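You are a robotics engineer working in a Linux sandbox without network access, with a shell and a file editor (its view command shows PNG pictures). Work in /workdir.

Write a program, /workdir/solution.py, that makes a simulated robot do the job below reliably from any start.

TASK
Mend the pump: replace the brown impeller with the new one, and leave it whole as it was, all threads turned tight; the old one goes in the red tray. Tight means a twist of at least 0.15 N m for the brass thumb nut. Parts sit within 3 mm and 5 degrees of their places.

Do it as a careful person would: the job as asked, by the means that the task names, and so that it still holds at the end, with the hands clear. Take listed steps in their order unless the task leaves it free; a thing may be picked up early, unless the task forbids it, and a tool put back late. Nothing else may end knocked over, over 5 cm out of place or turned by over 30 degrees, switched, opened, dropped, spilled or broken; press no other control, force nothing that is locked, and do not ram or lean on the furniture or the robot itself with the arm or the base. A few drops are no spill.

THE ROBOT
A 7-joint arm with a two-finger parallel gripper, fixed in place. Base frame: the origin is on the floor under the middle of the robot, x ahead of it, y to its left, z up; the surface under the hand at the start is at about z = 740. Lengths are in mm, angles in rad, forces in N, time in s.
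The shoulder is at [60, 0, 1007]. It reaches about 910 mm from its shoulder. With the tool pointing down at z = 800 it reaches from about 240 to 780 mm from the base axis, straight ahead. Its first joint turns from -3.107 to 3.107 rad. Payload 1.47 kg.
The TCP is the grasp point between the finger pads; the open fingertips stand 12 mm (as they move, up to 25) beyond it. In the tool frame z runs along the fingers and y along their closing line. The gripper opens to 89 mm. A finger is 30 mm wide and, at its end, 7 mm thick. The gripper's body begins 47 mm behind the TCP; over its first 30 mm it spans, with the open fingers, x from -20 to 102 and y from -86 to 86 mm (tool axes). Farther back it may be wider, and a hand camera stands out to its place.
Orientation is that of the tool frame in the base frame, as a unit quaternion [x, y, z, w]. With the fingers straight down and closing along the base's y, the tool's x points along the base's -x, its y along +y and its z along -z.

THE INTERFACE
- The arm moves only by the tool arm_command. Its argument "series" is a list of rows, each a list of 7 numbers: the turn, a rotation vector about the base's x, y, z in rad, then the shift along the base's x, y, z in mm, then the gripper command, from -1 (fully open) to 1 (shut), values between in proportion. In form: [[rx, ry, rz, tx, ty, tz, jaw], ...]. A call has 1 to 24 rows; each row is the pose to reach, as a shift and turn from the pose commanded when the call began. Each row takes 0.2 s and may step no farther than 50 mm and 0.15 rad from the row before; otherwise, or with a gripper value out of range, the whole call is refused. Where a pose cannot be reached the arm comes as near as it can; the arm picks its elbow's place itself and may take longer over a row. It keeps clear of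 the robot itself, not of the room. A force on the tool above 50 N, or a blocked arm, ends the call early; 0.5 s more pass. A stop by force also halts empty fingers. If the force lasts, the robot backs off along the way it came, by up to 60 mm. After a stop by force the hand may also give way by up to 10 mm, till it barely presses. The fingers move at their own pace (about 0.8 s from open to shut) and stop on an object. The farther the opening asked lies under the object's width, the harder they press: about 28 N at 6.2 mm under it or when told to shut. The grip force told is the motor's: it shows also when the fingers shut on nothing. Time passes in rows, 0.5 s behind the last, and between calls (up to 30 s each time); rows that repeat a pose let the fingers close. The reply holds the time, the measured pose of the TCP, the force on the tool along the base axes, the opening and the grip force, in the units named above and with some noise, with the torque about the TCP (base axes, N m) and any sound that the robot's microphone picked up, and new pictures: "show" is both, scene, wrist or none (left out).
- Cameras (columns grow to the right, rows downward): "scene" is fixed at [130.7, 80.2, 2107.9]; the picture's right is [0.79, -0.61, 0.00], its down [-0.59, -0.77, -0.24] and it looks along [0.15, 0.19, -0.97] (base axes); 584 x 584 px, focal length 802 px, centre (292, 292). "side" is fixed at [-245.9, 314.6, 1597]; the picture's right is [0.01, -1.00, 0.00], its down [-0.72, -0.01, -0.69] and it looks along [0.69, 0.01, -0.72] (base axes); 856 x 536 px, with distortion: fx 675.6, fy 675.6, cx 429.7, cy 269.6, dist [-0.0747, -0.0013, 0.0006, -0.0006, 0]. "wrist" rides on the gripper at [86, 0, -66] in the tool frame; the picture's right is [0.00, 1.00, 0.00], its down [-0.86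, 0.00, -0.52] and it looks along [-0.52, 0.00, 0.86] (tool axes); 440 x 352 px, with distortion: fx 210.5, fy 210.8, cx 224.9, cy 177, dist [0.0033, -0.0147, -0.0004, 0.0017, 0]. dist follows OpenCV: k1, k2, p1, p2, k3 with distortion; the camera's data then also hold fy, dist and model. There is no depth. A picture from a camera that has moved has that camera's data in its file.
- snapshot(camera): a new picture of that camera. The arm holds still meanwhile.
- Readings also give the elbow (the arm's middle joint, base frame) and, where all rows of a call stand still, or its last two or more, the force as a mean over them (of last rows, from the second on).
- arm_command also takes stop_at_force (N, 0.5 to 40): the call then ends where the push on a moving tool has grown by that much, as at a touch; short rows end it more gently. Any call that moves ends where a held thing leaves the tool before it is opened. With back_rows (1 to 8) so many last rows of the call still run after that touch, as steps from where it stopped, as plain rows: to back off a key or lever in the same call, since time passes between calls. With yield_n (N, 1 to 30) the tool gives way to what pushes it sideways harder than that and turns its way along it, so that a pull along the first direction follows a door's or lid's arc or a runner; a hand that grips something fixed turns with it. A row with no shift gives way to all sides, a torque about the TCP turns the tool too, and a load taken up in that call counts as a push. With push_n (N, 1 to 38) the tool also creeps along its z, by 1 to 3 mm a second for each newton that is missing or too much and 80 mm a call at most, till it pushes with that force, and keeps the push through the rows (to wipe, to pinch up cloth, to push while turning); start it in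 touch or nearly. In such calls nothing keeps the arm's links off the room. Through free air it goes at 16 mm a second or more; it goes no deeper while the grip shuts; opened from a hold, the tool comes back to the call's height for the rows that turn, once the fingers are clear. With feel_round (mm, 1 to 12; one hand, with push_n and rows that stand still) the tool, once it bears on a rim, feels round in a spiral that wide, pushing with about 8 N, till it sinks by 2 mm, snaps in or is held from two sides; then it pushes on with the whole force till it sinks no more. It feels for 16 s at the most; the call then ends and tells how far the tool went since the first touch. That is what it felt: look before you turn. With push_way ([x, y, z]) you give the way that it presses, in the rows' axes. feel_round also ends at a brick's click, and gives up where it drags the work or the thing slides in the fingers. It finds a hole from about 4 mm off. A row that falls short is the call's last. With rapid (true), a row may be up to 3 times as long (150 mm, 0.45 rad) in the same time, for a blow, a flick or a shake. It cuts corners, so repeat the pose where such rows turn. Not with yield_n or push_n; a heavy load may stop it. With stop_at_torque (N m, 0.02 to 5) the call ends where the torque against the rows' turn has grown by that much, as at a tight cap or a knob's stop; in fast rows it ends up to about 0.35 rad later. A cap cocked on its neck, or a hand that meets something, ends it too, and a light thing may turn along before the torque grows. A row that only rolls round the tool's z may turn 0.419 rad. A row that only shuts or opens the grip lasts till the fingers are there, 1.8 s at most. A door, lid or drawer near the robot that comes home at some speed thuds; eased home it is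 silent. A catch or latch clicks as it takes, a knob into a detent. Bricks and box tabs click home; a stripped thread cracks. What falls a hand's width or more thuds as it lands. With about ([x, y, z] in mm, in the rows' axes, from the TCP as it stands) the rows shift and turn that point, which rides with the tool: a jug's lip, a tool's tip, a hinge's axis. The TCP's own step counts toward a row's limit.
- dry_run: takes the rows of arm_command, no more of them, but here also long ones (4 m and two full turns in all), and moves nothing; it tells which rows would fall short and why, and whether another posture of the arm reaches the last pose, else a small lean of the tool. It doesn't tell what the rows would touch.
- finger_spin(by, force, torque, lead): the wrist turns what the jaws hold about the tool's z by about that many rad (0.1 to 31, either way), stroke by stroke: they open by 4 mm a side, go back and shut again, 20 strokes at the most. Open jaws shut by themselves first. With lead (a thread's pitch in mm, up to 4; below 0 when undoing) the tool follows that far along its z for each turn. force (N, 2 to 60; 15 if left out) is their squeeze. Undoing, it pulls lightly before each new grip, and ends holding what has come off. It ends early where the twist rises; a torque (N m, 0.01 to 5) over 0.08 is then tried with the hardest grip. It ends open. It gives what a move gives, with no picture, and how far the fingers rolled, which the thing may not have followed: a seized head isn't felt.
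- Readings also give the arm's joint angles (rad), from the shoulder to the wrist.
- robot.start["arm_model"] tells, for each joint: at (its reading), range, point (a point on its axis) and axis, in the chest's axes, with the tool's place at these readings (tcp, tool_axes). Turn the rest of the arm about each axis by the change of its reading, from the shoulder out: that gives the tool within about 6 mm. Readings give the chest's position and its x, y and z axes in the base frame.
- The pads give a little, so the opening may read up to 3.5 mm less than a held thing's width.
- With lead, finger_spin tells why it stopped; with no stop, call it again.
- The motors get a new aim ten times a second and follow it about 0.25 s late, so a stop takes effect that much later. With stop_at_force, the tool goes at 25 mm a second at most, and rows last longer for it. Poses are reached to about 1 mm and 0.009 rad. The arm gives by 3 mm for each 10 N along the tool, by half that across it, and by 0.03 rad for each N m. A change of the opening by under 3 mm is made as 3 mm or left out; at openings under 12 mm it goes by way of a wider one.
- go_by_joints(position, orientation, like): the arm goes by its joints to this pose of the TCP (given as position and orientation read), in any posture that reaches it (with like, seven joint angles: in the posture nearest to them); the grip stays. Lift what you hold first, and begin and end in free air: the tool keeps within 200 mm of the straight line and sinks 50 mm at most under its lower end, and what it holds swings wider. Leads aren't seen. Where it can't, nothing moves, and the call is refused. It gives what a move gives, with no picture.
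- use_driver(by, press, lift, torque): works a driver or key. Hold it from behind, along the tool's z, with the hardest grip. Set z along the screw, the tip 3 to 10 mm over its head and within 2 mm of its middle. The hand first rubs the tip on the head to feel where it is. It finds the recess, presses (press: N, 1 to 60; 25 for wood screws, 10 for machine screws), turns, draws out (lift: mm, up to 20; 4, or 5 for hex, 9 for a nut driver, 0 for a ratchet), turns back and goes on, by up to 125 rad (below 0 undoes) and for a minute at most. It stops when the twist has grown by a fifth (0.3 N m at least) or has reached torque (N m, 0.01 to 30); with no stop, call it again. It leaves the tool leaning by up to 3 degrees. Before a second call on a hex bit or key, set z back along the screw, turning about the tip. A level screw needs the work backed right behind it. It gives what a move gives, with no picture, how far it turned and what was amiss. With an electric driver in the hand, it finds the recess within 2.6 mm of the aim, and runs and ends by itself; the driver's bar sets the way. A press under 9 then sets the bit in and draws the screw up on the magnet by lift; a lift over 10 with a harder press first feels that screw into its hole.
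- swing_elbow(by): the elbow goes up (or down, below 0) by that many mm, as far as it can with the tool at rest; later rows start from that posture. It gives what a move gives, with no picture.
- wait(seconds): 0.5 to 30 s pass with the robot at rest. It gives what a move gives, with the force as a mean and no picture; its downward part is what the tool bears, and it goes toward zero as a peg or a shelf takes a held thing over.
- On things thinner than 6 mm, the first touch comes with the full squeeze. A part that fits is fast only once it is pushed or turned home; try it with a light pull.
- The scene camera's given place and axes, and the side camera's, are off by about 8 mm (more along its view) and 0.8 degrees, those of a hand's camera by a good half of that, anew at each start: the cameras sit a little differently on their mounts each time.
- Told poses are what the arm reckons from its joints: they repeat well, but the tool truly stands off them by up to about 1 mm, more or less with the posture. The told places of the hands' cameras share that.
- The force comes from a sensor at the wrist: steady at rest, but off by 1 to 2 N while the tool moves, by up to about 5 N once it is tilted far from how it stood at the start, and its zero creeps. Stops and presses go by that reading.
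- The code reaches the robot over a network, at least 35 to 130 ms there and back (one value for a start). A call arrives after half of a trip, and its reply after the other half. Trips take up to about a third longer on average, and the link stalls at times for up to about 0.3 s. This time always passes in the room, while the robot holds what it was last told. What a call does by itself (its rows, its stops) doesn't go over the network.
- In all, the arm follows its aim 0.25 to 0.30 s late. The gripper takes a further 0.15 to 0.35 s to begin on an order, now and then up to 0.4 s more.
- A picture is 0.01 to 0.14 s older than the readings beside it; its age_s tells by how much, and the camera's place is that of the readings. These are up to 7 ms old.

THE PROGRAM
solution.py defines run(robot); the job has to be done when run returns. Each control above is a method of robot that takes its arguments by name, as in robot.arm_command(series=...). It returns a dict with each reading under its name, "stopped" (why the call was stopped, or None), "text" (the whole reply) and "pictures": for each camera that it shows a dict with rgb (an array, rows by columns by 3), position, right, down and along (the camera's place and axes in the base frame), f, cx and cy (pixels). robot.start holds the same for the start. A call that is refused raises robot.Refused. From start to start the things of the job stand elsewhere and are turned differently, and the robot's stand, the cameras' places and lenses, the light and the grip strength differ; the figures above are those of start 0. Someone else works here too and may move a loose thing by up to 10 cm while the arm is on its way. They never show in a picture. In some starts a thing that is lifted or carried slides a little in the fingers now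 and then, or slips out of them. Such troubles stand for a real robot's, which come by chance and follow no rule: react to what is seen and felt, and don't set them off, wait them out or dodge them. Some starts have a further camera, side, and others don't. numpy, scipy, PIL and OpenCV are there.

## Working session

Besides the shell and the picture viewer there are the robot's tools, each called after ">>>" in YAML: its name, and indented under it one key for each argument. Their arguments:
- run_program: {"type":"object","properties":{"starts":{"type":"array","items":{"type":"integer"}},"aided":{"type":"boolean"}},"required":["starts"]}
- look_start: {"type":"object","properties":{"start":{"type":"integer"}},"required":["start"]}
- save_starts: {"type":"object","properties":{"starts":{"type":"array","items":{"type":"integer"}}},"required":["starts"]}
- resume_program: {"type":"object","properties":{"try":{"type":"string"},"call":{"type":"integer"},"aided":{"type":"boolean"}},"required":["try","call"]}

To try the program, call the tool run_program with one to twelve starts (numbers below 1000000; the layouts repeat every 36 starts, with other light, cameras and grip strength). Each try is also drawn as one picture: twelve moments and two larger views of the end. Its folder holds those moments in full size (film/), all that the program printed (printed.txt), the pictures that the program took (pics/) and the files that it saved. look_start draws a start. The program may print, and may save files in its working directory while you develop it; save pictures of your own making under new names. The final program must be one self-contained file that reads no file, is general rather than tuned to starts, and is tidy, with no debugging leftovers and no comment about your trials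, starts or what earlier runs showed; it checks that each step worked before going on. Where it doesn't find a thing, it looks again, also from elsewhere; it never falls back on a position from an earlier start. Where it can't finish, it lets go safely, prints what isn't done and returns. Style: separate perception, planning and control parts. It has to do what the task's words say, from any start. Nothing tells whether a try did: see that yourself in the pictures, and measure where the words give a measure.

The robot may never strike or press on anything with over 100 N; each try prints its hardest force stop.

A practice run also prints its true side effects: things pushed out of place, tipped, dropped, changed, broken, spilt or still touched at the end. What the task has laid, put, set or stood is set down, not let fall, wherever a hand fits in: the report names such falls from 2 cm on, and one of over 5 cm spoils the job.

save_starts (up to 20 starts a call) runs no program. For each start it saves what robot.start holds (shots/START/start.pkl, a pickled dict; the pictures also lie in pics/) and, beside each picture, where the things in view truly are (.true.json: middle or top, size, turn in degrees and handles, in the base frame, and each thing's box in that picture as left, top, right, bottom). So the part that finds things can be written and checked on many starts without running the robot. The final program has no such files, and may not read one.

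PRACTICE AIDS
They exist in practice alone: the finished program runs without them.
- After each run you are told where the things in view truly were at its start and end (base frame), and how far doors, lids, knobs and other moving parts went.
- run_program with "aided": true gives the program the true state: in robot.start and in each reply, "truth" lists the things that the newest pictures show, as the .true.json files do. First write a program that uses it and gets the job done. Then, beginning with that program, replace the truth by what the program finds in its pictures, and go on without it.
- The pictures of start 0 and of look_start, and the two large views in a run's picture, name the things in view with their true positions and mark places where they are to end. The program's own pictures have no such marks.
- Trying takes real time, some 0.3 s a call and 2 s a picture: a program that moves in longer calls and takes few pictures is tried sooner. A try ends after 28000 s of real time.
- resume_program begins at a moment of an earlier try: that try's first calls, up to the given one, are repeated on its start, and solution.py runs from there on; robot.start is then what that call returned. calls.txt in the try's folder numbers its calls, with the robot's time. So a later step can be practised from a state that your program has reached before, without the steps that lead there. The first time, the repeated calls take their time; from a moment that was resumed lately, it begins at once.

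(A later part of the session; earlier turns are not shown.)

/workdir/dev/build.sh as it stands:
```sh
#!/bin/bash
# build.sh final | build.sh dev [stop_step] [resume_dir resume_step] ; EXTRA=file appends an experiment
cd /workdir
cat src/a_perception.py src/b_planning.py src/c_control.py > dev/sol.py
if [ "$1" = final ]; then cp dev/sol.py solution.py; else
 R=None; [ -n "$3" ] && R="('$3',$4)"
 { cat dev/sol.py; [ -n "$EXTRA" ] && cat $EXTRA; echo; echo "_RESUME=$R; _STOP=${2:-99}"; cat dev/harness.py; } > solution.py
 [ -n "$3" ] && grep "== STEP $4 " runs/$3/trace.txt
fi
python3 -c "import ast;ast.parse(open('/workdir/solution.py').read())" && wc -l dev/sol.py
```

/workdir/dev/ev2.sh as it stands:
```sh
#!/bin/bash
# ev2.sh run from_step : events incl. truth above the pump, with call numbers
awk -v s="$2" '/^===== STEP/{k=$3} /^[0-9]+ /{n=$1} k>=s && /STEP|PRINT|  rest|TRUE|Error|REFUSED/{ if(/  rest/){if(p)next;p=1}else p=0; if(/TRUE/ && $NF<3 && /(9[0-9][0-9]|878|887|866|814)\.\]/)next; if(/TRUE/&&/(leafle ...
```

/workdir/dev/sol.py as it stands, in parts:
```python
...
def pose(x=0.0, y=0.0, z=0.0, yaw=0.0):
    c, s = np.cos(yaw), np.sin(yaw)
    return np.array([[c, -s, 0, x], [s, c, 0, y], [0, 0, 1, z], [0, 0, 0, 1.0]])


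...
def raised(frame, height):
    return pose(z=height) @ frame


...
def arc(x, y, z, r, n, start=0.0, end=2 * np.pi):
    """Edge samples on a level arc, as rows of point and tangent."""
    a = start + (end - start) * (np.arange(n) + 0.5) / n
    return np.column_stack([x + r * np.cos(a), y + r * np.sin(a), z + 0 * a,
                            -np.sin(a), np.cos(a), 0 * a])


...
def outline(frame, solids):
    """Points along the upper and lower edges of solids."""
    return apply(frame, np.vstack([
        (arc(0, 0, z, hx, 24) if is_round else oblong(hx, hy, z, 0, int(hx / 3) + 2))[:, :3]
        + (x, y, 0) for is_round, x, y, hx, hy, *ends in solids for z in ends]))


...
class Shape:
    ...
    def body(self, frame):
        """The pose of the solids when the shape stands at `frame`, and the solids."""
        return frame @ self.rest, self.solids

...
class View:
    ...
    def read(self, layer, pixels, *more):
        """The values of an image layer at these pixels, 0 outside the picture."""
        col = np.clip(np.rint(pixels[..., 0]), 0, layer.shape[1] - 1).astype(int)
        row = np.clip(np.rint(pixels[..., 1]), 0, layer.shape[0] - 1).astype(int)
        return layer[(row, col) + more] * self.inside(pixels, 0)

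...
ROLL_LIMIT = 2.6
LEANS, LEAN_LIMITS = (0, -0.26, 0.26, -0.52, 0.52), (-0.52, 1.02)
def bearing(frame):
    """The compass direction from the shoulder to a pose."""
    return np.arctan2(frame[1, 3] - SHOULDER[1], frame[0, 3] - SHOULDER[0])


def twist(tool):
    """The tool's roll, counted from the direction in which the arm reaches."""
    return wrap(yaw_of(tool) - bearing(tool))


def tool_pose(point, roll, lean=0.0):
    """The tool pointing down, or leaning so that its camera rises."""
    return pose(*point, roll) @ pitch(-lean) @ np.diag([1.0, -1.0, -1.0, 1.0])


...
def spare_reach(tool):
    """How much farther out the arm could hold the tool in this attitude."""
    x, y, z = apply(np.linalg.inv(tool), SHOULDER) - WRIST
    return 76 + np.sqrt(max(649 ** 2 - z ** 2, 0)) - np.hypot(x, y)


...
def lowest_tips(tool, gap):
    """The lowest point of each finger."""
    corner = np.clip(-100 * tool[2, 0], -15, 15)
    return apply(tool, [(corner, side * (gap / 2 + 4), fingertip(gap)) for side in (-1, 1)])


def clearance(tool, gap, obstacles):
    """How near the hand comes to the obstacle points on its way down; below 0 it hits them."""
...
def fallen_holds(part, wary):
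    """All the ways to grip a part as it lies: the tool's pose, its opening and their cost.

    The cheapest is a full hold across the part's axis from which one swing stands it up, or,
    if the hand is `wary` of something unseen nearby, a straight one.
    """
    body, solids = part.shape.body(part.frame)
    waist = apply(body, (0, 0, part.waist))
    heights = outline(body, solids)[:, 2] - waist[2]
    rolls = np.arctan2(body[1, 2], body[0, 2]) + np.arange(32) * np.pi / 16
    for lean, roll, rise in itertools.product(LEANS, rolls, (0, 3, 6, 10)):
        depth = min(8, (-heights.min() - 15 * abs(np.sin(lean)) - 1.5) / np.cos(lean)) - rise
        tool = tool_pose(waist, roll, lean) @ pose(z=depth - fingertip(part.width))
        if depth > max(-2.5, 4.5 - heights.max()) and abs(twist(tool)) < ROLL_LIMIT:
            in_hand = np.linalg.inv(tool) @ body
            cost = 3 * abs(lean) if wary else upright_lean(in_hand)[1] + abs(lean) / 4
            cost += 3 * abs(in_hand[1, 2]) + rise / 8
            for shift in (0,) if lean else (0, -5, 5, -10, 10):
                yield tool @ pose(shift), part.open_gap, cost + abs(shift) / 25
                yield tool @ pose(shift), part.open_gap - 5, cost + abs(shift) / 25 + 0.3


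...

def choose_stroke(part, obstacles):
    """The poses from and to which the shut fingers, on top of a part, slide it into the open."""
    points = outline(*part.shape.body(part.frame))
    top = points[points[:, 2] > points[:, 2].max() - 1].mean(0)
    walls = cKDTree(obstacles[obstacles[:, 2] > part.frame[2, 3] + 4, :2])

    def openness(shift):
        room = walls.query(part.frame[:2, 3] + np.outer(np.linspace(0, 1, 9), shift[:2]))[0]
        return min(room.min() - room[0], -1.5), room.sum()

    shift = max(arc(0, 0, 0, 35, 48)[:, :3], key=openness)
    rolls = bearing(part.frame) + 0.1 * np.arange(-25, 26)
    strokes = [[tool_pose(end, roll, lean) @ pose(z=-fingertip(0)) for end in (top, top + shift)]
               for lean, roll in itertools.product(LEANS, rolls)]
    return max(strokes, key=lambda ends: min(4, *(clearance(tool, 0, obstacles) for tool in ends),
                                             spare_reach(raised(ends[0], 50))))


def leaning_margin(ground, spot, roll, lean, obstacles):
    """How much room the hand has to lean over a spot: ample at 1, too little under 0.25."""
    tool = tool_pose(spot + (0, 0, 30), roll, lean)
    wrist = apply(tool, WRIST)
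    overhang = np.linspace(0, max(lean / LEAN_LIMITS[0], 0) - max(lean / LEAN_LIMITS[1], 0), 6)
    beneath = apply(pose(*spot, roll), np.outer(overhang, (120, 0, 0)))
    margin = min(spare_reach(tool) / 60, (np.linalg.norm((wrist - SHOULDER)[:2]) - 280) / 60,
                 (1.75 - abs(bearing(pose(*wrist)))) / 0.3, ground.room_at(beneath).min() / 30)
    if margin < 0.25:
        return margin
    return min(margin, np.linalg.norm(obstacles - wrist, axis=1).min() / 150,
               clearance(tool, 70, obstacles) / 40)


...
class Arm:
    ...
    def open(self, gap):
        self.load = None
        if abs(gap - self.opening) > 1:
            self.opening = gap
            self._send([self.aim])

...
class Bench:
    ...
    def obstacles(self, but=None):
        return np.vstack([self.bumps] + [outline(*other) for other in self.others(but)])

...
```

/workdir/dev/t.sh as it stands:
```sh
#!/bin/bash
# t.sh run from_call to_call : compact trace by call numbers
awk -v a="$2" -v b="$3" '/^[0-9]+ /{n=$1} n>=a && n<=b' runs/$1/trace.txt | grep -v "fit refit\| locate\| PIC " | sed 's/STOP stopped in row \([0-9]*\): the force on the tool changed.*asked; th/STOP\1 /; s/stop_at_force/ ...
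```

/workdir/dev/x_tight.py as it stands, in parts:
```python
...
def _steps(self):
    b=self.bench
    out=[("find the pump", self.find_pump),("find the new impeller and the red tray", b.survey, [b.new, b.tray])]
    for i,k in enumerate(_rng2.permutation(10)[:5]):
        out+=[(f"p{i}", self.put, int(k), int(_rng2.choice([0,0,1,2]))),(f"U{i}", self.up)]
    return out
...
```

```bash
cd /workdir; W=200 dev/t.sh 031_start29 725 732; echo; W=200 dev/t.sh 031_start29 750 755;  echo; W=200 dev/t.sh 031_start29 810 815; echo; W=200 dev/t.sh 031_start1 280 285; echo ---; W=200 dev/t.sh 031_start4 111 120;  W=200 dev/t.sh 031_start4 140 146
```

```text
 rest t180 [383.5 521.7 746.7] yaw=-45.1 tilt=0.7 e=0.8 c=0.8 sh=0.9 S=0.7 E=24
 rest t0 [383.5 521.7 741.8] yaw=-45.1 tilt=0.2 e=0.8 c=0.8 sh=0.7 S=0.7 E=19
PRINT rake
726 rake.open n=1 p=[383.6,521.7,876.8] r=132.5 F=[0.0,-0.4,0.4] g=0.0/21.6 q=0.76,0.33,-1.1 
727 travel.move n=16 p=[387.9,525.6,949.2] r=46.5 tl=14.9 F=[-0.5,-0.4,0.1] g=0.0/22.3 q=0.95,0.10,0.2 
728 travel.move n=24 p=[388.0,526.0,807.1] r=46.7 tl=14.9 F=[-0.2,0.0,0.1] g=0.0/21.9 q=0.94,0.10,0.2 {saf: 12} 
729 travel.move n=1 p=[388.1,525.9,800.1] r=46.7 tl=14.9 F=[-0.3,-0.4,0.1] g=0.0/21.6 q=0.94,0.10,0.2 {saf: 12} 
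730 touch.rise n=22 p=[388.4,526.6,785.6] r=46.7 tl=14.9 F=[-0.4,0.3,0.9] g=0.0/21.8 q=0.94,0.10,0.2 {saf: 3.0} STOP19 e commanded pose now lies on the r 
731 stand_up.rake n=18 p=[405.9,554.7,780.6] r=46.7 tl=14.8 F=[0.6,0.7,2.9] g=0.0/21.8 q=0.96,0.10,0.2 {push_n: 5} 
732 rake.settle n=12 p=[377.3,508.5,988.0] r=46.7 tl=14.9 F=[-0.2,-0.1,-0.7] g=0.0/21.3 q=0.94,0.12,0.2 

750 travel.move n=16 p=[388.2,526.7,949.3] r=46.7 tl=15.0 F=[0.1,-0.2,0.7] g=0.0/20.2 q=0.94,0.15,0.2 
751 travel.move n=24 p=[389.8,528.4,806.8] r=46.8 tl=15.1 F=[-0.4,-0.1,0.4] g=0.0/20.1 q=0.92,0.15,0.2 {saf: 12} 
752 travel.move n=1 p=[389.5,528.6,800.3] r=46.8 tl=15.1 F=[-0.2,-0.4,0.0] g=0.0/20.4 q=0.92,0.14,0.2 {saf: 12} 
753 touch.rise n=22 p=[389.8,528.8,785.7] r=46.8 tl=15.1 F=[0.2,-0.7,1.0] g=0.0/21.8 q=0.92,0.14,0.2 {saf: 3.0} STOP19 e commanded pose now lies on the r 
754 stand_up.rake n=18 p=[407.9,557.0,781.2] r=46.8 tl=15.0 F=[0.8,0.7,3.7] g=0.0/22.1 q=0.95,0.13,0.2 {push_n: 5} 
755 rake.settle n=12 p=[377.3,507.6,987.7] r=46.8 tl=15.0 F=[-0.3,-0.5,0.0] g=0.0/20.1 q=0.92,0.16,0.2 

810 travel.move n=16 p=[389.3,532.4,949.2] r=35.0 F=[-0.2,-0.7,0.0] g=0.0/22.3 q=0.95,0.09,0.4 
811 travel.move n=24 p=[389.5,532.5,807.2] r=35.2 F=[-0.6,-0.3,0.1] g=0.0/22.7 q=0.95,0.09,0.4 {saf: 12} 
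812 travel.move n=1 p=[389.5,531.6,801.9] r=35.2 F=[-0.4,-0.6,0.0] g=0.0/22.5 q=0.95,0.09,0.4 {saf: 12} 
813 touch.rise n=22 p=[389.5,532.1,785.2] r=35.2 F=[-0.3,-0.3,0.5] g=0.0/22.7 q=0.95,0.08,0.4 {saf: 3.0} STOP19 e commanded pose now lies on the r 
814 stand_up.rake n=18 p=[409.0,561.3,785.0] r=35.2 F=[-0.7,-1.7,3.5] g=0.0/21.9 q=0.96,0.08,0.4 {push_n: 5} 
815 rake.settle n=12 p=[408.9,561.1,987.7] r=35.2 F=[-0.5,-0.1,0.3] g=0.0/22.7 q=0.96,0.10,0.4 

280 travel.move n=17 p=[380.7,530.9,951.0] r=-55.2 tl=15.1 F=[-0.6,-0.5,0.5] g=0.0/22.0 q=1.03,-0.10,1.7 
281 travel.move n=24 p=[380.7,530.9,810.8] r=-55.2 tl=15.0 F=[-0.4,-0.7,0.3] g=0.0/21.8 q=1.04,-0.10,1.6 {saf: 12} 
282 travel.move n=1 p=[380.7,530.9,805.8] r=-55.2 tl=15.0 F=[-0.5,-0.5,0.5] g=0.0/22.2 q=1.04,-0.10,1.6 {saf: 12} 
283 touch.rise n=22 p=[381.0,530.9,790.4] r=-55.2 tl=15.0 F=[-0.5,-0.7,0.7] g=0.0/21.8 q=1.03,-0.09,1.6 {saf: 3.0} STOP18 e commanded pose now lies on the r 
284 stand_up.rake n=18 p=[376.3,499.8,778.1] r=-55.1 tl=15.0 F=[-0.4,-0.3,0.9] g=0.0/22.5 q=1.01,-0.08,1.5 {push_n: 5} 
285 rake.settle n=12 p=[376.1,498.3,990.2] r=-55.1 tl=14.9 F=[-0.7,-0.6,0.3] g=0.0/21.7 q=1.02,-0.12,1.7 
---
111 stand_up.open n=1 p=[300.7,478.8,877.2] r=23.2 F=[0.4,0.3,0.0] g=35.6/0.0 q=1.04,0.07,0.7 
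112 travel.move n=24 p=[294.9,476.2,949.7] r=177.3 tl=12.7 F=[0.6,0.5,-0.1] g=35.6/0.2 q=0.83,0.39,-1.7 
113 travel.move n=4 p=[294.2,476.0,949.6] r=-153.4 tl=14.8 F=[0.5,-0.2,0.3] g=35.6/0.0 q=0.75,0.43,-2.2 
114 travel.move n=24 p=[293.6,475.5,806.4] r=-153.6 tl=14.8 F=[0.6,0.0,0.0] g=35.6/0.0 q=0.87,0.28,-2.0 {saf: 12} 
115 grasp.move n=3 p=[294.0,475.4,790.5] r=-153.6 tl=14.8 F=[0.6,0.2,0.4] g=35.6/0.0 q=0.88,0.26,-1.9 {saf: 8} 
116 touch.rise n=5 p=[293.6,475.3,777.0] r=-153.6 tl=14.8 F=[0.7,0.4,0.3] g=35.6/0.1 q=0.89,0.24,-1.9 {saf: 5} 
117 grip.open n=1 p=[293.7,475.3,776.1] r=-153.6 tl=14.8 F=[1.1,0.2,0.2] g=22.4/28.2 q=0.89,0.24,-1.9 
 grasped thumb nut [-3.0 0. 15.5 ] 72.13
118 lift.rise n=3 p=[293.9,475.6,791.8] r=-153.6 tl=14.8 F=[0.5,0.1,-0.1] g=22.4/27.0 q=0.87,0.26,-1.9 {saf: 10} 
 parking thumb nut (array([581.42,241.24,768.6]),88)
119 travel.move n=24 p=[346.9,431.8,957.3] r=-175.3 tl=11.9 F=[0.5,0.0,-0.1] g=0.0/22.7 q=0.71,0.35,-2.0 STOP stopped in row 11: the held thing left the tool; the commanded pose is now the measured on
PRINT While trying to U1: the part slipped out of the fingers.
120 recover.settle n=3 p=[347.2,431.7,989.6] r=-175.2 tl=12.1 F=[0.3,0.4,0.0] g=0.0/22.3 q=0.71,0.35,-2.0 
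140 travel.move n=24 p=[311.8,454.1,806.3] r=-153.8 tl=14.7 F=[0.6,-0.2,-0.1] g=35.6/0.0 q=0.80,0.28,-2.0 {saf: 12} 
141 grasp.move n=3 p=[311.9,454.0,790.1] r=-153.7 tl=14.9 F=[0.6,0.4,0.3] g=35.6/0.1 q=0.82,0.26,-2.0 {saf: 8} 
142 touch.rise n=5 p=[312.4,454.0,776.4] r=-153.6 tl=14.9 F=[1.0,0.4,0.3] g=35.6/0.1 q=0.83,0.24,-1.9 {saf: 5} 
143 grip.open n=1 p=[312.6,453.8,775.5] r=-153.6 tl=14.8 F=[1.1,0.1,0.2] g=22.8/27.7 q=0.83,0.24,-1.9 
 grasped thumb nut [-2.5 0. 15.1] -86.91
144 lift.rise n=3 p=[312.5,453.9,791.3] r=-153.8 tl=14.7 F=[0.8,0.2,-0.3] g=22.8/28.1 q=0.81,0.27,-2.0 {saf: 10} 
 parking thumb nut (array([589.42,253.24,768.6]),89)
145 travel.move n=24 p=[311.6,453.4,912.4] r=-153.6 tl=14.8 F=[0.5,-0.3,-0.1] g=0.0/22.8 q=0.71,0.41,-2.2 STOP stopped in row 5: the held thing left the tool; the commanded pose is now the measured on
PRINT While trying to U1: the part slipped out of the fingers.
146 recover.settle n=6 p=[311.5,453.4,1002.3] r=-153.8 tl=14.9 F=[0.6,0.0,0.1] g=0.0/22.2 q=0.70,0.42,-2.3 
```

```bash
cd /workdir; python3 - <<'E'
p='src/b_planning.py'; s=open(p).read()
s=s.replace('''        if depth > max(-2.5, 4.5 - heights.max()) and abs(twist(tool)) < ROLL_LIMIT:
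''','''        if heights.max() + depth > 4.5 and abs(twist(tool)) < ROLL_LIMIT:
''')
s=s.replace('''            cost += 3 * abs(in_hand[1, 2]) + rise / 8
''','''            cost += 3 * abs(in_hand[1, 2]) + rise / 8 + max(0, -1 - depth) / 3
''')
a=s.index('def choose_stroke'); b=s.index('def leaning_margin')
s=s[:a]+'''def choose_stroke(part, obstacles):
    """The poses from and to which the shut fingers, on top of a part, slide it into the open."""
    points = outline(*part.shape.body(part.frame))
    top = points[points[:, 2] > points[:, 2].max() - 1].mean(0)
    walls = cKDTree(obstacles[obstacles[:, 2] > part.frame[2, 3] + 4, :2])

    def openness(shift):
        room = walls.query(part.frame[:2, 3] + np.outer(np.linspace(0, 1, 9), shift[:2]))[0]
        return min(room.min() - room[0], -1.5), room.sum()

    shift, strokes = max(arc(0, 0, 0, 35, 48)[:, :3], key=openness), []
    for lean, roll in itertools.product(LEANS, bearing(part.frame) + 0.1 * np.arange(-25, 26)):
        start = tool_pose(top, roll, lean)
        start = pose(*(top - lowest_tips(start, 0).mean(0))) @ start
        ends = start, pose(*shift) @ start
        room = min(spare_reach(raised(start, 50)), *(clearance(end, 0, obstacles) for end in ends))
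        strokes.append((min(room, 3) - 6 * abs(lean), ends))
    return max(strokes, key=lambda stroke: stroke[0])[1]


'''+s[b:]
open(p,'w').write(s)
p='dev/x_tight.py'; s=open(p).read()
s=s.replace("b.survey, [b.new, b.tray])]\n    for i,k in enumerate(_rng2.permutation(10)[:5]):","b.survey, [b.new, b.tray]),('strainer',self.take_off,b.strainer)]\n    for i,k in enumerate(_rng2.permutation([0,1,2,3,4,4,5,6,7,8])[:4]):").replace("choice([0,0,1,2])","choice([0,0,1,2,2])")
open(p,'w').write(s)
E
cat src/a_perception.py src/b_planning.py src/c_control.py > dev/sol.py; awk 'length>100{print FILENAME": "FNR}' src/*; python3 dev/fh.py 028_start23 | cut -c1-160 | sed 's/ih=\[[^]]*\]//' | grep -v "by red wall"
```

```text
tray in pump [180.5  56.8   2.3] -0.26602466245634165
open             k=0 w=0 lean=0 tw=-0.7 gap=36 room=34.0 tip=4.0  ay=0.00 left=0.00 0.2s 
channel          k=0 w=0 lean=0 tw=-1.6 gap=36 room=-0.1 tip=4.0  ay=0.00 left=0.00 0.2s RAKE [-2.4 34.9] lean=15 room=5.2
red corner       k=0 w=0 lean=0 tw=-0.6 gap=31 room=-3.0 tip=4.0  ay=0.00 left=0.00 0.2s RAKE [-15.4 -31.4] lean=15 room=3.9
by base          k=0 w=0 lean=30 tw=2.6 gap=31 room=-1.4 tip=9.0  ay=0.00 left=0.00 0.2s RAKE [  2.4 -34.9] lean=30 room=4.8
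on base          k=0 w=0 lean=30 tw=2.4 gap=36 room=2.1 tip=9.0  ay=-0.00 left=0.00 0.2s 
open             k=1 w=0 lean=0 tw=-0.5 gap=36 room=34.0 tip=4.0  ay=-0.00 left=0.00 0.3s 
channel          k=1 w=0 lean=0 tw=-1.6 gap=36 room=0.4 tip=14.0  ay=-0.79 left=0.00 0.3s RAKE [-2.4 34.9] lean=0 room=2.7
red corner       k=1 w=0 lean=30 tw=-0.7 gap=31 room=2.0 tip=17.7  ay=0.15 left=0.40 0.3s 
by base          k=1 w=0 lean=30 tw=2.6 gap=36 room=3.3 tip=14.2  ay=-0.73 left=0.46 0.3s 
on base          k=1 w=0 lean=30 tw=-2.5 gap=36 room=2.2 tip=11.6  ay=-0.56 left=0.00 0.3s 
open             k=2 w=0 lean=30 tw=-0.4 gap=36 room=6.7 tip=9.0  ay=-0.00 left=0.03 0.3s 
channel          k=2 w=0 lean=0 tw=-1.6 gap=36 room=0.4 tip=13.3  ay=-1.00 left=0.34 0.3s RAKE [-2.4 34.9] lean=0 room=2.6
red corner       k=2 w=0 lean=15 tw=-0.7 gap=31 room=0.1 tip=15.1  ay=0.20 left=0.81 0.3s RAKE [-15.4 -31.4] lean=15 room=6.8
by base          k=2 w=0 lean=30 tw=2.6 gap=36 room=3.4 tip=14.2  ay=-0.92 left=1.57 0.3s 
on base          k=2 w=0 lean=30 tw=-2.5 gap=36 room=2.6 tip=11.6  ay=-0.71 left=0.03 0.3s 
open             k=3 w=0 lean=15 tw=-0.4 gap=36 room=22.6 tip=5.5  ay=-0.00 left=1.86 0.2s 
channel          k=3 w=0 lean=0 tw=-1.6 gap=36 room=-0.0 tip=4.6  ay=-0.00 left=2.12 0.2s RAKE [-2.4 34.9] lean=15 room=5.2
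red corner       k=3 w=0 lean=30 tw=2.4 gap=36 room=-2.9 tip=9.0  ay=-0.00 left=1.60 0.2s RAKE [-15.4 -31.4] lean=15 room=3.9
by base          k=3 w=0 lean=30 tw=2.6 gap=36 room=-0.4 tip=9.0  ay=-0.00 left=1.60 0.2s RAKE [  2.4 -34.9] lean=30 room=4.8
on base          k=3 w=0 lean=30 tw=2.6 gap=36 room=1.6 tip=9.0  ay=-0.00 left=1.60 0.2s 
```

```bash
cd /workdir; EXTRA=dev/x_tight.py dev/build.sh dev
```

```text
1782 dev/sol.py
```

>>> run_program:
  starts: [2,5,9,14,17,23,30,35]
  aided: true

```text
start 2: the program ran to its end; ended at 2609 s after 1014 calls; force stops 0; side effects: none; picture: runs/032_start2/film.png
truly, at the start (base frame, mm): grey pump cover middle [322.0, 463.0, 878.0], turned -45.0 degrees; new impeller middle [278.0, 356.0, 761.0], turned 151.0 degrees; brass thumb nut middle [282.0, 503.0, 878.0], turned -45.0 degrees; brass thumb nut middle [361.0, 424.0, 878.0], turned -45.0 degrees; black strainer middle [322.0, 463.0, 887.0], turned -45.0 degrees; pump scrap top [491.0, 378.0, 750.0], turned -45.0 degrees
truly, at the end (base frame, mm): grey pump cover middle [322.0, 464.0, 878.0], turned -45.0 degrees; new impeller middle [278.0, 356.0, 761.0], turned 151.0 degrees; brass thumb nut middle [283.0, 503.0, 878.0], turned -45.0 degrees; brass thumb nut middle [549.0, 179.0, 747.0], turned 116.0 degrees; black strainer middle [336.0, 318.0, 762.0], turned -47.0 degrees; brown impeller middle [322.0, 464.0, 866.0], turned -45.0 degrees; pump scrap top [491.0, 378.0, 750.0], turned -45.0 degrees; red tray middle [491.0, 378.0, 755.0], turned -45.0 degrees; grey tray middle [350.0, 435.0, 747.0], turned -45.0 degrees; blue cooler pump middle [329.0, 470.0, 814.0], turned -45.0 degrees
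While trying to U0: the part slipped out of the fingers.
While trying to U0: the part slipped out of the fingers.
While trying to U0: the part slipped out of the fingers.
While trying to U1: the part slipped out of the fingers.
While trying to U1: the part slipped out of the fingers.
While trying to U3: the fingers closed to 0.0 mm, not on the part.
While trying to U3: the part slipped out of the fingers.

start 5: the program ran to its end; ended at 1907 s after 768 calls; force stops 0; side effects: none; picture: runs/032_start5/film.png
truly, at the start (base frame, mm): grey pump cover middle [322.0, 463.0, 878.0], turned -45.0 degrees; new impeller middle [390.0, 263.0, 761.0], turned 144.0 degrees; brass thumb nut middle [282.0, 503.0, 878.0], turned -45.0 degrees; brass thumb nut middle [361.0, 424.0, 878.0], turned -45.0 degrees; black strainer middle [322.0, 463.0, 887.0], turned -45.0 degrees; pump scrap top [491.0, 378.0, 750.0], turned -45.0 degrees; blue cooler pump middle [328.0, 470.0, 814.0], turned -45.0 degrees; grey tray middle [350.0, 435.0, 747.0], turned -45.0 degrees; red tray middle [491.0, 378.0, 755.0], turned -45.0 degrees; pump leaflet middle [596.0, 641.0, 873.0], turned -43.0 degrees
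truly, at the end (base frame, mm): grey pump cover middle [322.0, 463.0, 878.0], turned -45.0 degrees; new impeller middle [390.0, 263.0, 761.0], turned 144.0 degrees; brass thumb nut middle [282.0, 502.0, 878.0], turned -45.0 degrees; brass thumb nut middle [697.0, 138.0, 747.0], turned -109.0 degrees; black strainer middle [546.0, 223.0, 756.0], turned -82.0 degrees; brown impeller middle [322.0, 463.0, 866.0], turned -45.0 degrees; pump scrap top [491.0, 378.0, 750.0], turned -45.0 degrees; red tray middle [491.0, 378.0, 755.0], turned -45.0 degrees
While trying to strainer: the part slipped out of the fingers.
While trying to p0: the arm fell short of a pose.
While trying to p0: the arm fell short of a pose.
While trying to p0: the arm fell short of a pose.
While trying to p0: the arm fell short of a pose.
While trying to p0: the arm fell short of a pose.
While trying to p0: the part slipped out of the fingers.
While trying to p0: the fingers met something on their way to the thumb nut.
While trying to p0: the arm fell short of a pose.
While trying to p0: the arm fell short of a pose.
While trying to p0: the arm fell short of a pose.
Not done: p0; U0; p1; U1; p2; U2; p3; U3

start 9: the program ran to its end; ended at 2053 s after 832 calls; force stops 0; side effects: none; picture: runs/032_start9/film.png
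truly, at the start (base frame, mm): grey pump cover middle [286.0, 569.0, 878.0], turned -45.0 degrees; new impeller middle [331.0, 375.0, 761.0], turned -138.0 degrees; brass thumb nut middle [247.0, 609.0, 878.0], turned -45.0 degrees; brass thumb nut middle [326.0, 530.0, 878.0], turned -45.0 degrees; black strainer middle [286.0, 569.0, 887.0], turned -45.0 degrees; pump scrap top [424.0, 472.0, 750.0], turned -45.0 degrees
truly, at the end (base frame, mm): grey pump cover middle [286.0, 569.0, 878.0], turned -45.0 degrees; new impeller middle [331.0, 375.0, 761.0], turned -138.0 degrees; brass thumb nut middle [247.0, 608.0, 878.0], turned -45.0 degrees; brass thumb nut middle [565.0, 383.0, 747.0], turned -176.0 degrees; black strainer middle [451.0, 278.0, 756.0], turned -45.0 degrees; brown impeller middle [286.0, 569.0, 866.0], turned -45.0 degrees; pump scrap top [424.0, 472.0, 750.0], turned -44.0 degrees; red tray middle [424.0, 472.0, 755.0], turned -44.0 degrees; grey tray middle [315.0, 541.0, 747.0], turned -45.0 degrees; blue cooler pump middle [293.0, 575.0, 814.0], turned -45.0 degrees; pump leaflet middle [551.0, 766.0, 873.0], turned -46.0 degrees
While trying to U0: the thumb nut is not where it was.
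While trying to p1: the arm fell short of a pose.
While trying to p1: the arm fell short of a pose.
While trying to p1: the arm fell short of a pose.
While trying to p1: the arm fell short of a pose.
While trying to p1: the arm fell short of a pose.
While trying to p1: the arm fell short of a pose.
While trying to p1: the arm fell short of a pose.
While trying to p1: the arm fell short of a pose.
While trying to p1: the arm fell short of a pose.
While trying to p1: the arm fell short of a pose.
Not done: p1; U1; p2; U2; p3; U3

start 14: the program ran to its end; ended at 2669 s after 1021 calls; force stops 0; side effects: none; picture: runs/032_start14/film.png
truly, at the start (base frame, mm): grey pump cover middle [392.0, 605.0, 878.0], turned -45.0 degrees; new impeller middle [503.0, 426.0, 761.0], turned 121.0 degrees; brass thumb nut middle [353.0, 644.0, 878.0], turned -45.0 degrees; brass thumb nut middle [432.0, 565.0, 878.0], turned -45.0 degrees; black strainer middle [392.0, 605.0, 887.0], turned -45.0 degrees; pump scrap top [562.0, 520.0, 750.0], turned -45.0 degrees
truly, at the end (base frame, mm): grey pump cover middle [385.0, 588.0, 878.0], turned -45.0 degrees; new impeller middle [504.0, 422.0, 761.0], turned 113.0 degrees; brass thumb nut middle [345.0, 627.0, 878.0], turned -45.0 degrees; brass thumb nut middle [585.0, 262.0, 747.0], turned 152.0 degrees; black strainer middle [668.0, 221.0, 756.0], turned -45.0 degrees; brown impeller middle [385.0, 588.0, 866.0], turned -45.0 degrees; pump scrap top [557.0, 517.0, 750.0], turned -44.0 degrees; red tray middle [557.0, 517.0, 755.0], turned -44.0 degrees; grey tray middle [421.0, 576.0, 747.0], turned -45.0 degrees; blue cooler pump middle [391.0, 594.0, 814.0], turned -45.0 degrees
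While trying to p1: the part slipped out of the fingers.
While trying to p2: the part slipped out of the fingers.
While trying to p2: the part slipped out of the fingers.
While trying to p2: the part slipped out of the fingers.
While trying to U3: the fingers closed to 0.0 mm, not on the part.

start 17: the program ran to its end; ended at 1490 s after 587 calls; force stops 0; side effects: none; picture: runs/032_start17/film.png
truly, at the start (base frame, mm): grey pump cover middle [392.0, 534.0, 878.0], turned -45.0 degrees; new impeller middle [503.0, 365.0, 761.0], turned -25.0 degrees; brass thumb nut middle [353.0, 573.0, 878.0], turned -45.0 degrees; brass thumb nut middle [432.0, 494.0, 878.0], turned -45.0 degrees; black strainer middle [392.0, 534.0, 887.0], turned -45.0 degrees; pump scrap top [562.0, 449.0, 750.0], turned -45.0 degrees; blue cooler pump middle [399.0, 540.0, 814.0], turned -45.0 degrees; grey tray middle [421.0, 506.0, 747.0], turned -45.0 degrees
truly, at the end (base frame, mm): grey pump cover middle [392.0, 533.0, 878.0], turned -45.0 degrees; new impeller middle [503.0, 365.0, 761.0], turned -25.0 degrees; brass thumb nut middle [353.0, 573.0, 878.0], turned -45.0 degrees; brass thumb nut middle [172.0, 642.0, 747.0], turned 15.0 degrees; black strainer middle [588.0, 274.0, 756.0], turned -45.0 degrees; brown impeller middle [392.0, 533.0, 866.0], turned -45.0 degrees; pump scrap top [562.0, 449.0, 750.0], turned -45.0 degrees; blue cooler pump middle [399.0, 540.0, 814.0], turned -45.0 degrees; grey tray middle [421.0, 506.0, 747.0], turned -45.0 degrees
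While trying to p0: the arm fell short of a pose.
While trying to p0: the arm fell short of a pose.
While trying to p0: the arm fell short of a pose.
While trying to p0: the arm fell short of a pose.
While trying to p0: the thumb nut is not where it was.
While trying to p0: the arm fell short of a pose.
While trying to p0: the thumb nut is not where it was.
While trying to p0: the arm fell short of a pose.
While trying to p0: the arm fell short of a pose.
While trying to p0: the arm fell short of a pose.
Not done: p0; U0; p1; U1; p2; U2; p3; U3

start 23: the program ran to its end; ended at 1786 s after 685 calls; force stops 0; side effects: none; picture: runs/032_start23/film.png
truly, at the start (base frame, mm): grey pump cover middle [428.0, 499.0, 878.0], turned -45.0 degrees; new impeller middle [491.0, 300.0, 761.0], turned 27.0 degrees; brass thumb nut middle [388.0, 538.0, 878.0], turned -45.0 degrees; brass thumb nut middle [467.0, 459.0, 878.0], turned -45.0 degrees; black strainer middle [428.0, 499.0, 887.0], turned -45.0 degrees; pump scrap top [598.0, 414.0, 750.0], turned -45.0 degrees
truly, at the end (base frame, mm): grey pump cover middle [427.0, 499.0, 878.0], turned -45.0 degrees; new impeller middle [491.0, 300.0, 761.0], turned 27.0 degrees; brass thumb nut middle [388.0, 538.0, 878.0], turned -45.0 degrees; brass thumb nut middle [165.0, 654.0, 747.0], turned 166.0 degrees; black strainer middle [659.0, 267.0, 756.0], turned -45.0 degrees; brown impeller middle [427.0, 499.0, 866.0], turned -45.0 degrees; pump scrap top [597.0, 414.0, 750.0], turned -45.0 degrees; blue cooler pump middle [434.0, 505.0, 814.0], turned -45.0 degrees; grey tray middle [456.0, 470.0, 747.0], turned -45.0 degrees
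While trying to p0: the arm fell short of a pose.
While trying to p0: the arm fell short of a pose.
While trying to p0: the thumb nut is not where it was.
While trying to p0: the arm fell short of a pose.
While trying to p0: the arm fell short of a pose.
While trying to p0: the arm fell short of a pose.
While trying to p0: the arm fell short of a pose.
While trying to p0: the arm fell short of a pose.
While trying to p0: the arm fell short of a pose.
While trying to p0: the arm fell short of a pose.
Not done: p0; U0; p1; U1; p2; U2; p3; U3

start 30: the program ran to its end; ended at 2036 s after 788 calls; force stops 0; side effects: none; picture: runs/032_start30/film.png
truly, at the start (base frame, mm): grey pump cover middle [392.0, 605.0, 878.0], turned -45.0 degrees; new impeller middle [257.0, 661.0, 761.0], turned 139.0 degrees; brass thumb nut middle [353.0, 644.0, 878.0], turned -45.0 degrees; brass thumb nut middle [432.0, 565.0, 878.0], turned -45.0 degrees; black strainer middle [392.0, 605.0, 887.0], turned -45.0 degrees; pump scrap top [562.0, 520.0, 750.0], turned -45.0 degrees; blue cooler pump middle [399.0, 611.0, 814.0], turned -45.0 degrees; grey tray middle [421.0, 576.0, 747.0], turned -45.0 degrees
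truly, at the end (base frame, mm): grey pump cover middle [385.0, 587.0, 878.0], turned -45.0 degrees; new impeller middle [257.0, 661.0, 761.0], turned 139.0 degrees; brass thumb nut middle [346.0, 627.0, 878.0], turned -45.0 degrees; brass thumb nut middle [609.0, 337.0, 747.0], turned -34.0 degrees; black strainer middle [465.0, 429.0, 762.0], turned -45.0 degrees; brown impeller middle [385.0, 587.0, 866.0], turned -45.0 degrees; pump scrap top [562.0, 520.0, 750.0], turned -45.0 degrees; red tray middle [562.0, 520.0, 755.0], turned -45.0 degrees; grey tray middle [421.0, 576.0, 747.0], turned -45.0 degrees; blue cooler pump middle [391.0, 593.0, 814.0], turned -45.0 degrees
While trying to p0: the thumb nut is not where it was.
While trying to p0: the arm fell short of a pose.
While trying to p0: the part slipped out of the fingers.
While trying to p0: the arm fell short of a pose.
While trying to p0: the arm fell short of a pose.
While trying to p0: the arm fell short of a pose.
While trying to p0: the arm fell short of a pose.
While trying to p0: the arm fell short of a pose.
While trying to p0: the arm fell short of a pose.
While trying to p0: the arm fell short of a pose.
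Not done: p0; U0; p1; U1; p2; U2; p3; U3

start 35: the program ran to its end; ended at 1823 s after 693 calls; force stops 0; side effects: none; picture: runs/032_start35/film.png
truly, at the start (base frame, mm): grey pump cover middle [428.0, 499.0, 878.0], turned -45.0 degrees; new impeller middle [544.0, 313.0, 761.0], turned 36.0 degrees; brass thumb nut middle [388.0, 538.0, 878.0], turned -45.0 degrees; brass thumb nut middle [467.0, 459.0, 878.0], turned -45.0 degrees; black strainer middle [428.0, 499.0, 887.0], turned -45.0 degrees; pump scrap top [598.0, 414.0, 750.0], turned -45.0 degrees
truly, at the end (base frame, mm): grey pump cover middle [428.0, 498.0, 878.0], turned -45.0 degrees; new impeller middle [544.0, 313.0, 761.0], turned 36.0 degrees; brass thumb nut middle [388.0, 538.0, 878.0], turned -45.0 degrees; brass thumb nut middle [240.0, 630.0, 747.0], turned 107.0 degrees; black strainer middle [632.0, 231.0, 756.0], turned -45.0 degrees; brown impeller middle [428.0, 498.0, 866.0], turned -45.0 degrees; pump scrap top [597.0, 414.0, 750.0], turned -45.0 degrees; blue cooler pump middle [434.0, 505.0, 814.0], turned -45.0 degrees; grey tray middle [456.0, 470.0, 747.0], turned -45.0 degrees
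While trying to p0: the arm fell short of a pose.
While trying to p0: the arm fell short of a pose.
While trying to p0: the arm fell short of a pose.
While trying to p0: the arm fell short of a pose.
While trying to p0: the arm fell short of a pose.
While trying to p0: the arm fell short of a pose.
While trying to p0: the arm fell short of a pose.
While trying to p0: the arm fell short of a pose.
While trying to p0: the arm fell short of a pose.
While trying to p0: the arm fell short of a pose.
Not done: p0; U0; p1; U1; p2; U2; p3; U3
```

```bash
cd /workdir; for s in 5 9 17 23 30 35; do echo "== $s"; grep -B1 "PRINT.*fell short" runs/032_start$s/trace.txt | grep -v "PRINT\|^--" | awk '{print $2,$5,$6,$7}' | head -3; done; W=200 dev/t.sh 032_start35 118 140 | tail -24
```

```text
== 5
travel.move p=[159.0,623.9,812.6] r=120.4 tl=25.7
travel.move p=[158.1,622.9,812.9] r=121.0 tl=25.9
travel.move p=[158.6,623.6,812.9] r=120.4 tl=25.8
== 9
travel.move p=[580.3,351.7,813.7] r=-2.8 tl=25.7
travel.move p=[566.7,375.8,813.6] r=-3.7 tl=26.0
travel.move p=[568.0,377.2,813.8] r=-3.1 tl=25.4
== 17
travel.move p=[162.3,623.0,812.5] r=119.8 tl=25.7
travel.move p=[161.8,622.9,813.0] r=120.2 tl=25.7
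travel.move p=[162.2,624.6,813.3] r=120.2 tl=25.3
== 23
travel.move p=[218.0,611.1,813.2] r=115.1 tl=25.8
travel.move p=[219.0,611.5,812.8] r=115.1 tl=25.7
travel.move p=[154.9,625.3,813.5] r=120.8 tl=25.8
== 30
travel.move p=[617.2,296.3,814.1] r=67.1 tl=25.7
travel.move p=[594.9,335.5,814.4] r=71.7 tl=25.8
travel.move p=[594.3,335.6,813.8] r=71.7 tl=25.7
== 35
travel.move p=[226.2,610.4,813.7] r=114.3 tl=25.5
travel.move p=[226.4,610.3,812.5] r=114.3 tl=25.4
travel.move p=[227.3,609.3,813.2] r=114.1 tl=25.6
119 travel.move n=24 p=[239.8,631.6,795.3] r=114.2 F=[0.2,0.6,0.3] g=70.0/0.0 q=1.13,0.23,-0.5 {saf: 12} 
120 travel.move n=1 p=[239.6,631.9,789.8] r=114.2 F=[0.0,0.4,0.5] g=70.0/0.2 q=1.13,0.23,-0.5 {saf: 12} 
122 travel.move n=16 p=[239.3,631.5,936.4] r=33.8 F=[0.2,0.4,0.2] g=70.0/0.1 q=1.26,0.04,0.7 
123 travel.move n=24 p=[240.0,631.7,795.1] r=34.0 F=[0.0,0.8,0.1] g=70.0/0.0 q=1.28,0.01,0.7 {saf: 12} 
124 travel.move n=1 p=[240.1,631.7,789.9] r=34.0 F=[0.1,0.3,0.0] g=70.0/0.1 q=1.28,0.01,0.7 {saf: 12} 
 rest t0 [238.5 631.2 739.8] yaw=24.3 tilt=0.7 e=0.9 c=1.0 sh=0.8 S=0.9 E=34
 rest t180 [238.5 631.3 744.6] yaw=24.3 tilt=1.5 e=0.6 c=1.0 sh=0.9 S=0.6 E=14
126 travel.move n=7 p=[196.2,589.1,936.0] r=44.7 F=[0.2,0.1,0.0] g=70.0/0.1 q=1.29,0.07,0.5 
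 spot thumb nut t0 [238.8 631.1 739.8] yaw=24.3 tilt=0.0 e=1.0 c=1.0 sh=0.8 S=1.0 d=0.3
128 pick_up.open n=1 p=[196.0,589.1,936.3] r=44.6 F=[0.1,0.4,0.1] g=36.0/0.0 q=1.29,0.07,0.5 
129 travel.move n=2 p=[239.3,631.1,936.4] r=44.6 F=[0.0,0.6,0.5] g=36.0/0.1 q=1.26,0.06,0.5 
130 travel.move n=23 p=[238.9,631.5,799.2] r=44.6 F=[0.0,0.5,0.2] g=36.0/0.1 q=1.25,0.07,0.5 {saf: 12} 
 fit pick_up t0 [238.7 631.2 739.8] yaw=24.3 tilt=0.0 e=0.9 c=1.0 sh=0.8 S=0.9 d [-0.1 0.1 0.0]
132 grasp.move n=3 p=[239.0,631.7,783.0] r=44.6 F=[0.3,0.5,0.3] g=36.0/0.0 q=1.25,0.07,0.5 {saf: 8} 
133 touch.rise n=5 p=[238.8,631.5,768.7] r=44.6 F=[0.3,0.5,0.1] g=36.0/0.1 q=1.25,0.06,0.5 {saf: 5} 
134 grip.open n=1 p=[238.9,631.3,768.7] r=44.6 F=[0.3,0.5,0.2] g=22.4/27.4 q=1.25,0.06,0.5 
 grasped thumb nut [-0.1 0. 28.8] 20.25
135 lift.rise n=3 p=[239.1,631.8,783.7] r=44.6 F=[0.3,0.2,-0.4] g=22.4/27.8 q=1.25,0.07,0.5 {saf: 10} 
 parking thumb nut (array([239.33,630.35,771.3]),114)
136 travel.move n=16 p=[239.0,630.6,940.2] r=114.4 F=[0.3,0.5,-0.1] g=22.4/28.2 q=1.14,0.26,-0.6 
 parking thumb nut (array([239.33,630.35,771.3]),114)
138 travel.move n=1 p=[239.1,630.6,940.2] r=114.2 F=[0.2,0.3,-0.2] g=22.4/28.7 q=1.14,0.26,-0.6 
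139 travel.move n=24 p=[239.5,630.5,796.3] r=114.2 F=[0.2,0.6,-0.1] g=22.4/28.1 q=1.13,0.24,-0.5 {saf: 12} 
140 travel.move n=1 p=[239.4,630.5,791.1] r=114.2 F=[0.3,0.5,-0.1] g=22.4/27.9 q=1.13,0.24,-0.5 {saf: 12} 
```

```bash
cd /workdir; for s in 2 14 9; do echo "=== $s"; dev/ev2.sh 032_start$s 3 | grep "STEP [0-9]* U" | sed 's/ yaw=[^ ]*//g; s/TRUE nut/T/g; s/PRINT //g; s/rest //g; s/ E=[^ ]*//g; s/| T \[[0-9 ]* 9[0-9][0-9]\] [^|]*//g' | cut -c1-1000; grep "PRINT put" runs/032_start$s/trace.txt | tr '\n' ' '; echo; done
```

```text
=== 2
STEP 4 U0  | T [406 206 753] 24.0 180 |162: t180 [406.1 205.5 746.9] tilt=0.8 S=0.7 |172: the part slipped out of the fingers. | T [366 248 753] -52.0 180 |189: t180 [366.8 246.6 747.0] tilt=0.5 S=0.8 |197: the part slipped out of the fingers. | T [378 254 753] -115.0 180 | TRUE black strainer [336 318 762] -47.0 0 |216: t180 [378.6 252.9 746.6] tilt=1.2 S=0.7 |224: the part slipped out of the fingers. | T [390 266 753] 173.0 180 |243: t180 [391.0 264.8 746.4] tilt=1.1 S=0.7 | T [543 188 752] -30.0 90 |292: t90 [543.2 186.1 740.4] tilt=1.0 S=0.7 | T [561 215 747] 4.0 0 |327: t0 [561.2 213.4 739.8] tilt=0.1 S=1.0
STEP 6 U1  | T [478 290 753] -59.0 180 |425: t180 [478.7 288.8 747.2] tilt=0.7 S=0.8 |461: t180 [558.1 210.8 740.5] tilt=0.9 S=0.8 | T [569 203 752] 150.0 90 |509: t90 [569.2 201.4 740.6] tilt=0.6 S=0.7 |517: the part slipped out of the fingers. |548: t90 [570.8 206.8 740.7] tilt=0.5 S=0.7 |559: the part slipped out of the fingers. | T [556 126 747] -122.0 180 |578: t180 [556.3 125.0 740.5] tilt=0.5 S=0.8 | T [562 138 752] 168.0 90 |626: t90 [562.3 136.7 739.9] tilt=0.2 S=0.6 | T [577 166 747] 161.0 0 |661: t0 [577.7 165.1 739.7] tilt=0.0 S=1.0
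STEP 8 U2  | T [415 357 757] 65.0 90 |707: t90 [413.1 354.8 746.4] tilt=16.6 S=0.5 | T [501 217 751] -61.0 90 |754: t90 [502.2 215.6 740.1] tilt=0.0 S=0.7 | T [518 223 747] -10.0 0 |789: t0 [518.9 222.1 740.1] tilt=0.1 S=0.9
STEP 10 U3  | T [264 417 753] -119.0 180 |853: t180 [265 416.3 744.7] tilt=0.8 S=0.7 |861: the fingers closed to 0.0 mm, not on the part. |877: t0 [268.9 417.0 740.6] tilt=0.9 S=0.8 |877:rake | T [239 403 753] -121.0 180 |900: t180 [239.8 402.1 745.8 ] tilt=0.7 S=0.8 | T [556 203 752] -28.0 90 |950: t90 [555.9 200.9 740.3] tilt=1.3 S=0.8 |958: the part slipped out of the fingers. | T [543 176 752] -22.0 90 |975: t90 [543.7 173.9 740.2 ] tilt=2.4 S=0.7 | T [549 179 747] 116.0 0 |1011: t0 [549.0 177.3 739.9] tilt=0.2 S=1.0
PRINT put 5 2 778 PRINT put 7 2 778 PRINT put 1 0 773 PRINT put 4 1 778 
=== 14
STEP 4 U0  | T [288 632 753] -129.0 0 |103: t0 [287.4 630.8 745.2] tilt=1.2 S=0.9 | T [561 315 747] -165.0 0 |138: t0 [560.6 314.9 740.2] tilt=0.3 S=1.0
STEP 6 U1  | T [507 526 757] 13.0 180 |284: t180 [506.4 525.8 750.5] tilt=1.0 S=0.8 |284:rake | T [537 529 757] 14.0 180 |307: t180 [536.6 528.7 750.6] tilt=0.9 S=0.8 | T [584 203 752] 49.0 90 |344: t90 [583.0 202.1 740.3 ] tilt=0.0 S=0.7 | T [591 260 747] 92.0 0 |379: t0 [590.2 259.6 739.8] tilt=0.5 S=0.9
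STEP 8 U2  | T [340 554 769] -33.0 180 |685: t180 [338.8 551.2 761.5 ] tilt=12.8 S=0.7 | T [585 198 752] 49.0 90 |720: t90 [584.1 197.1 740.4] tilt=0.3 S=0.6 | T [595 258 747] 63.0 0 |755: t0 [594.2 257.2 739.8] tilt=0.6 S=0.9
STEP 10 U3  | T [545 418 753] -78.0 180 |870: t180 [543.8 417.8 746.4] tilt=0.9 S=0.7 |878: the fingers closed to 0.0 mm, not on the part. | T [543 425 753] -108.0 180 |897: t180 [542.6 424.7 746.7] tilt=0.5 S=0.8 | T [589 198 747] -178.0 180 |932: t180 [588.0 197.5 740.4] tilt=1.5 S=0.8 | T [518 268 752] 59.0 90 |983: t90 [517.1 267.2 740.1] tilt=0.4 S=0.6 | T [585 262 747] 152.0 0 |1018: t0 [584.4 261.1 739.7] tilt=0.4 S=0.9
PRINT put 8 0 803 PRINT put 0 2 778 PRINT put 4 2 778 PRINT put 7 2 778 
=== 9
STEP 4 U0  | T [379 426 753] 5.0 0 | T [395 355 753] 2.0 0 |92: t0 [376.6 429.7 746.6] tilt=17.5 S=0.0 |92: NW |110: t0 [395.5 356.1 746.5] tilt=0.3 S=0.9
PRINT put 1 0 768 
```

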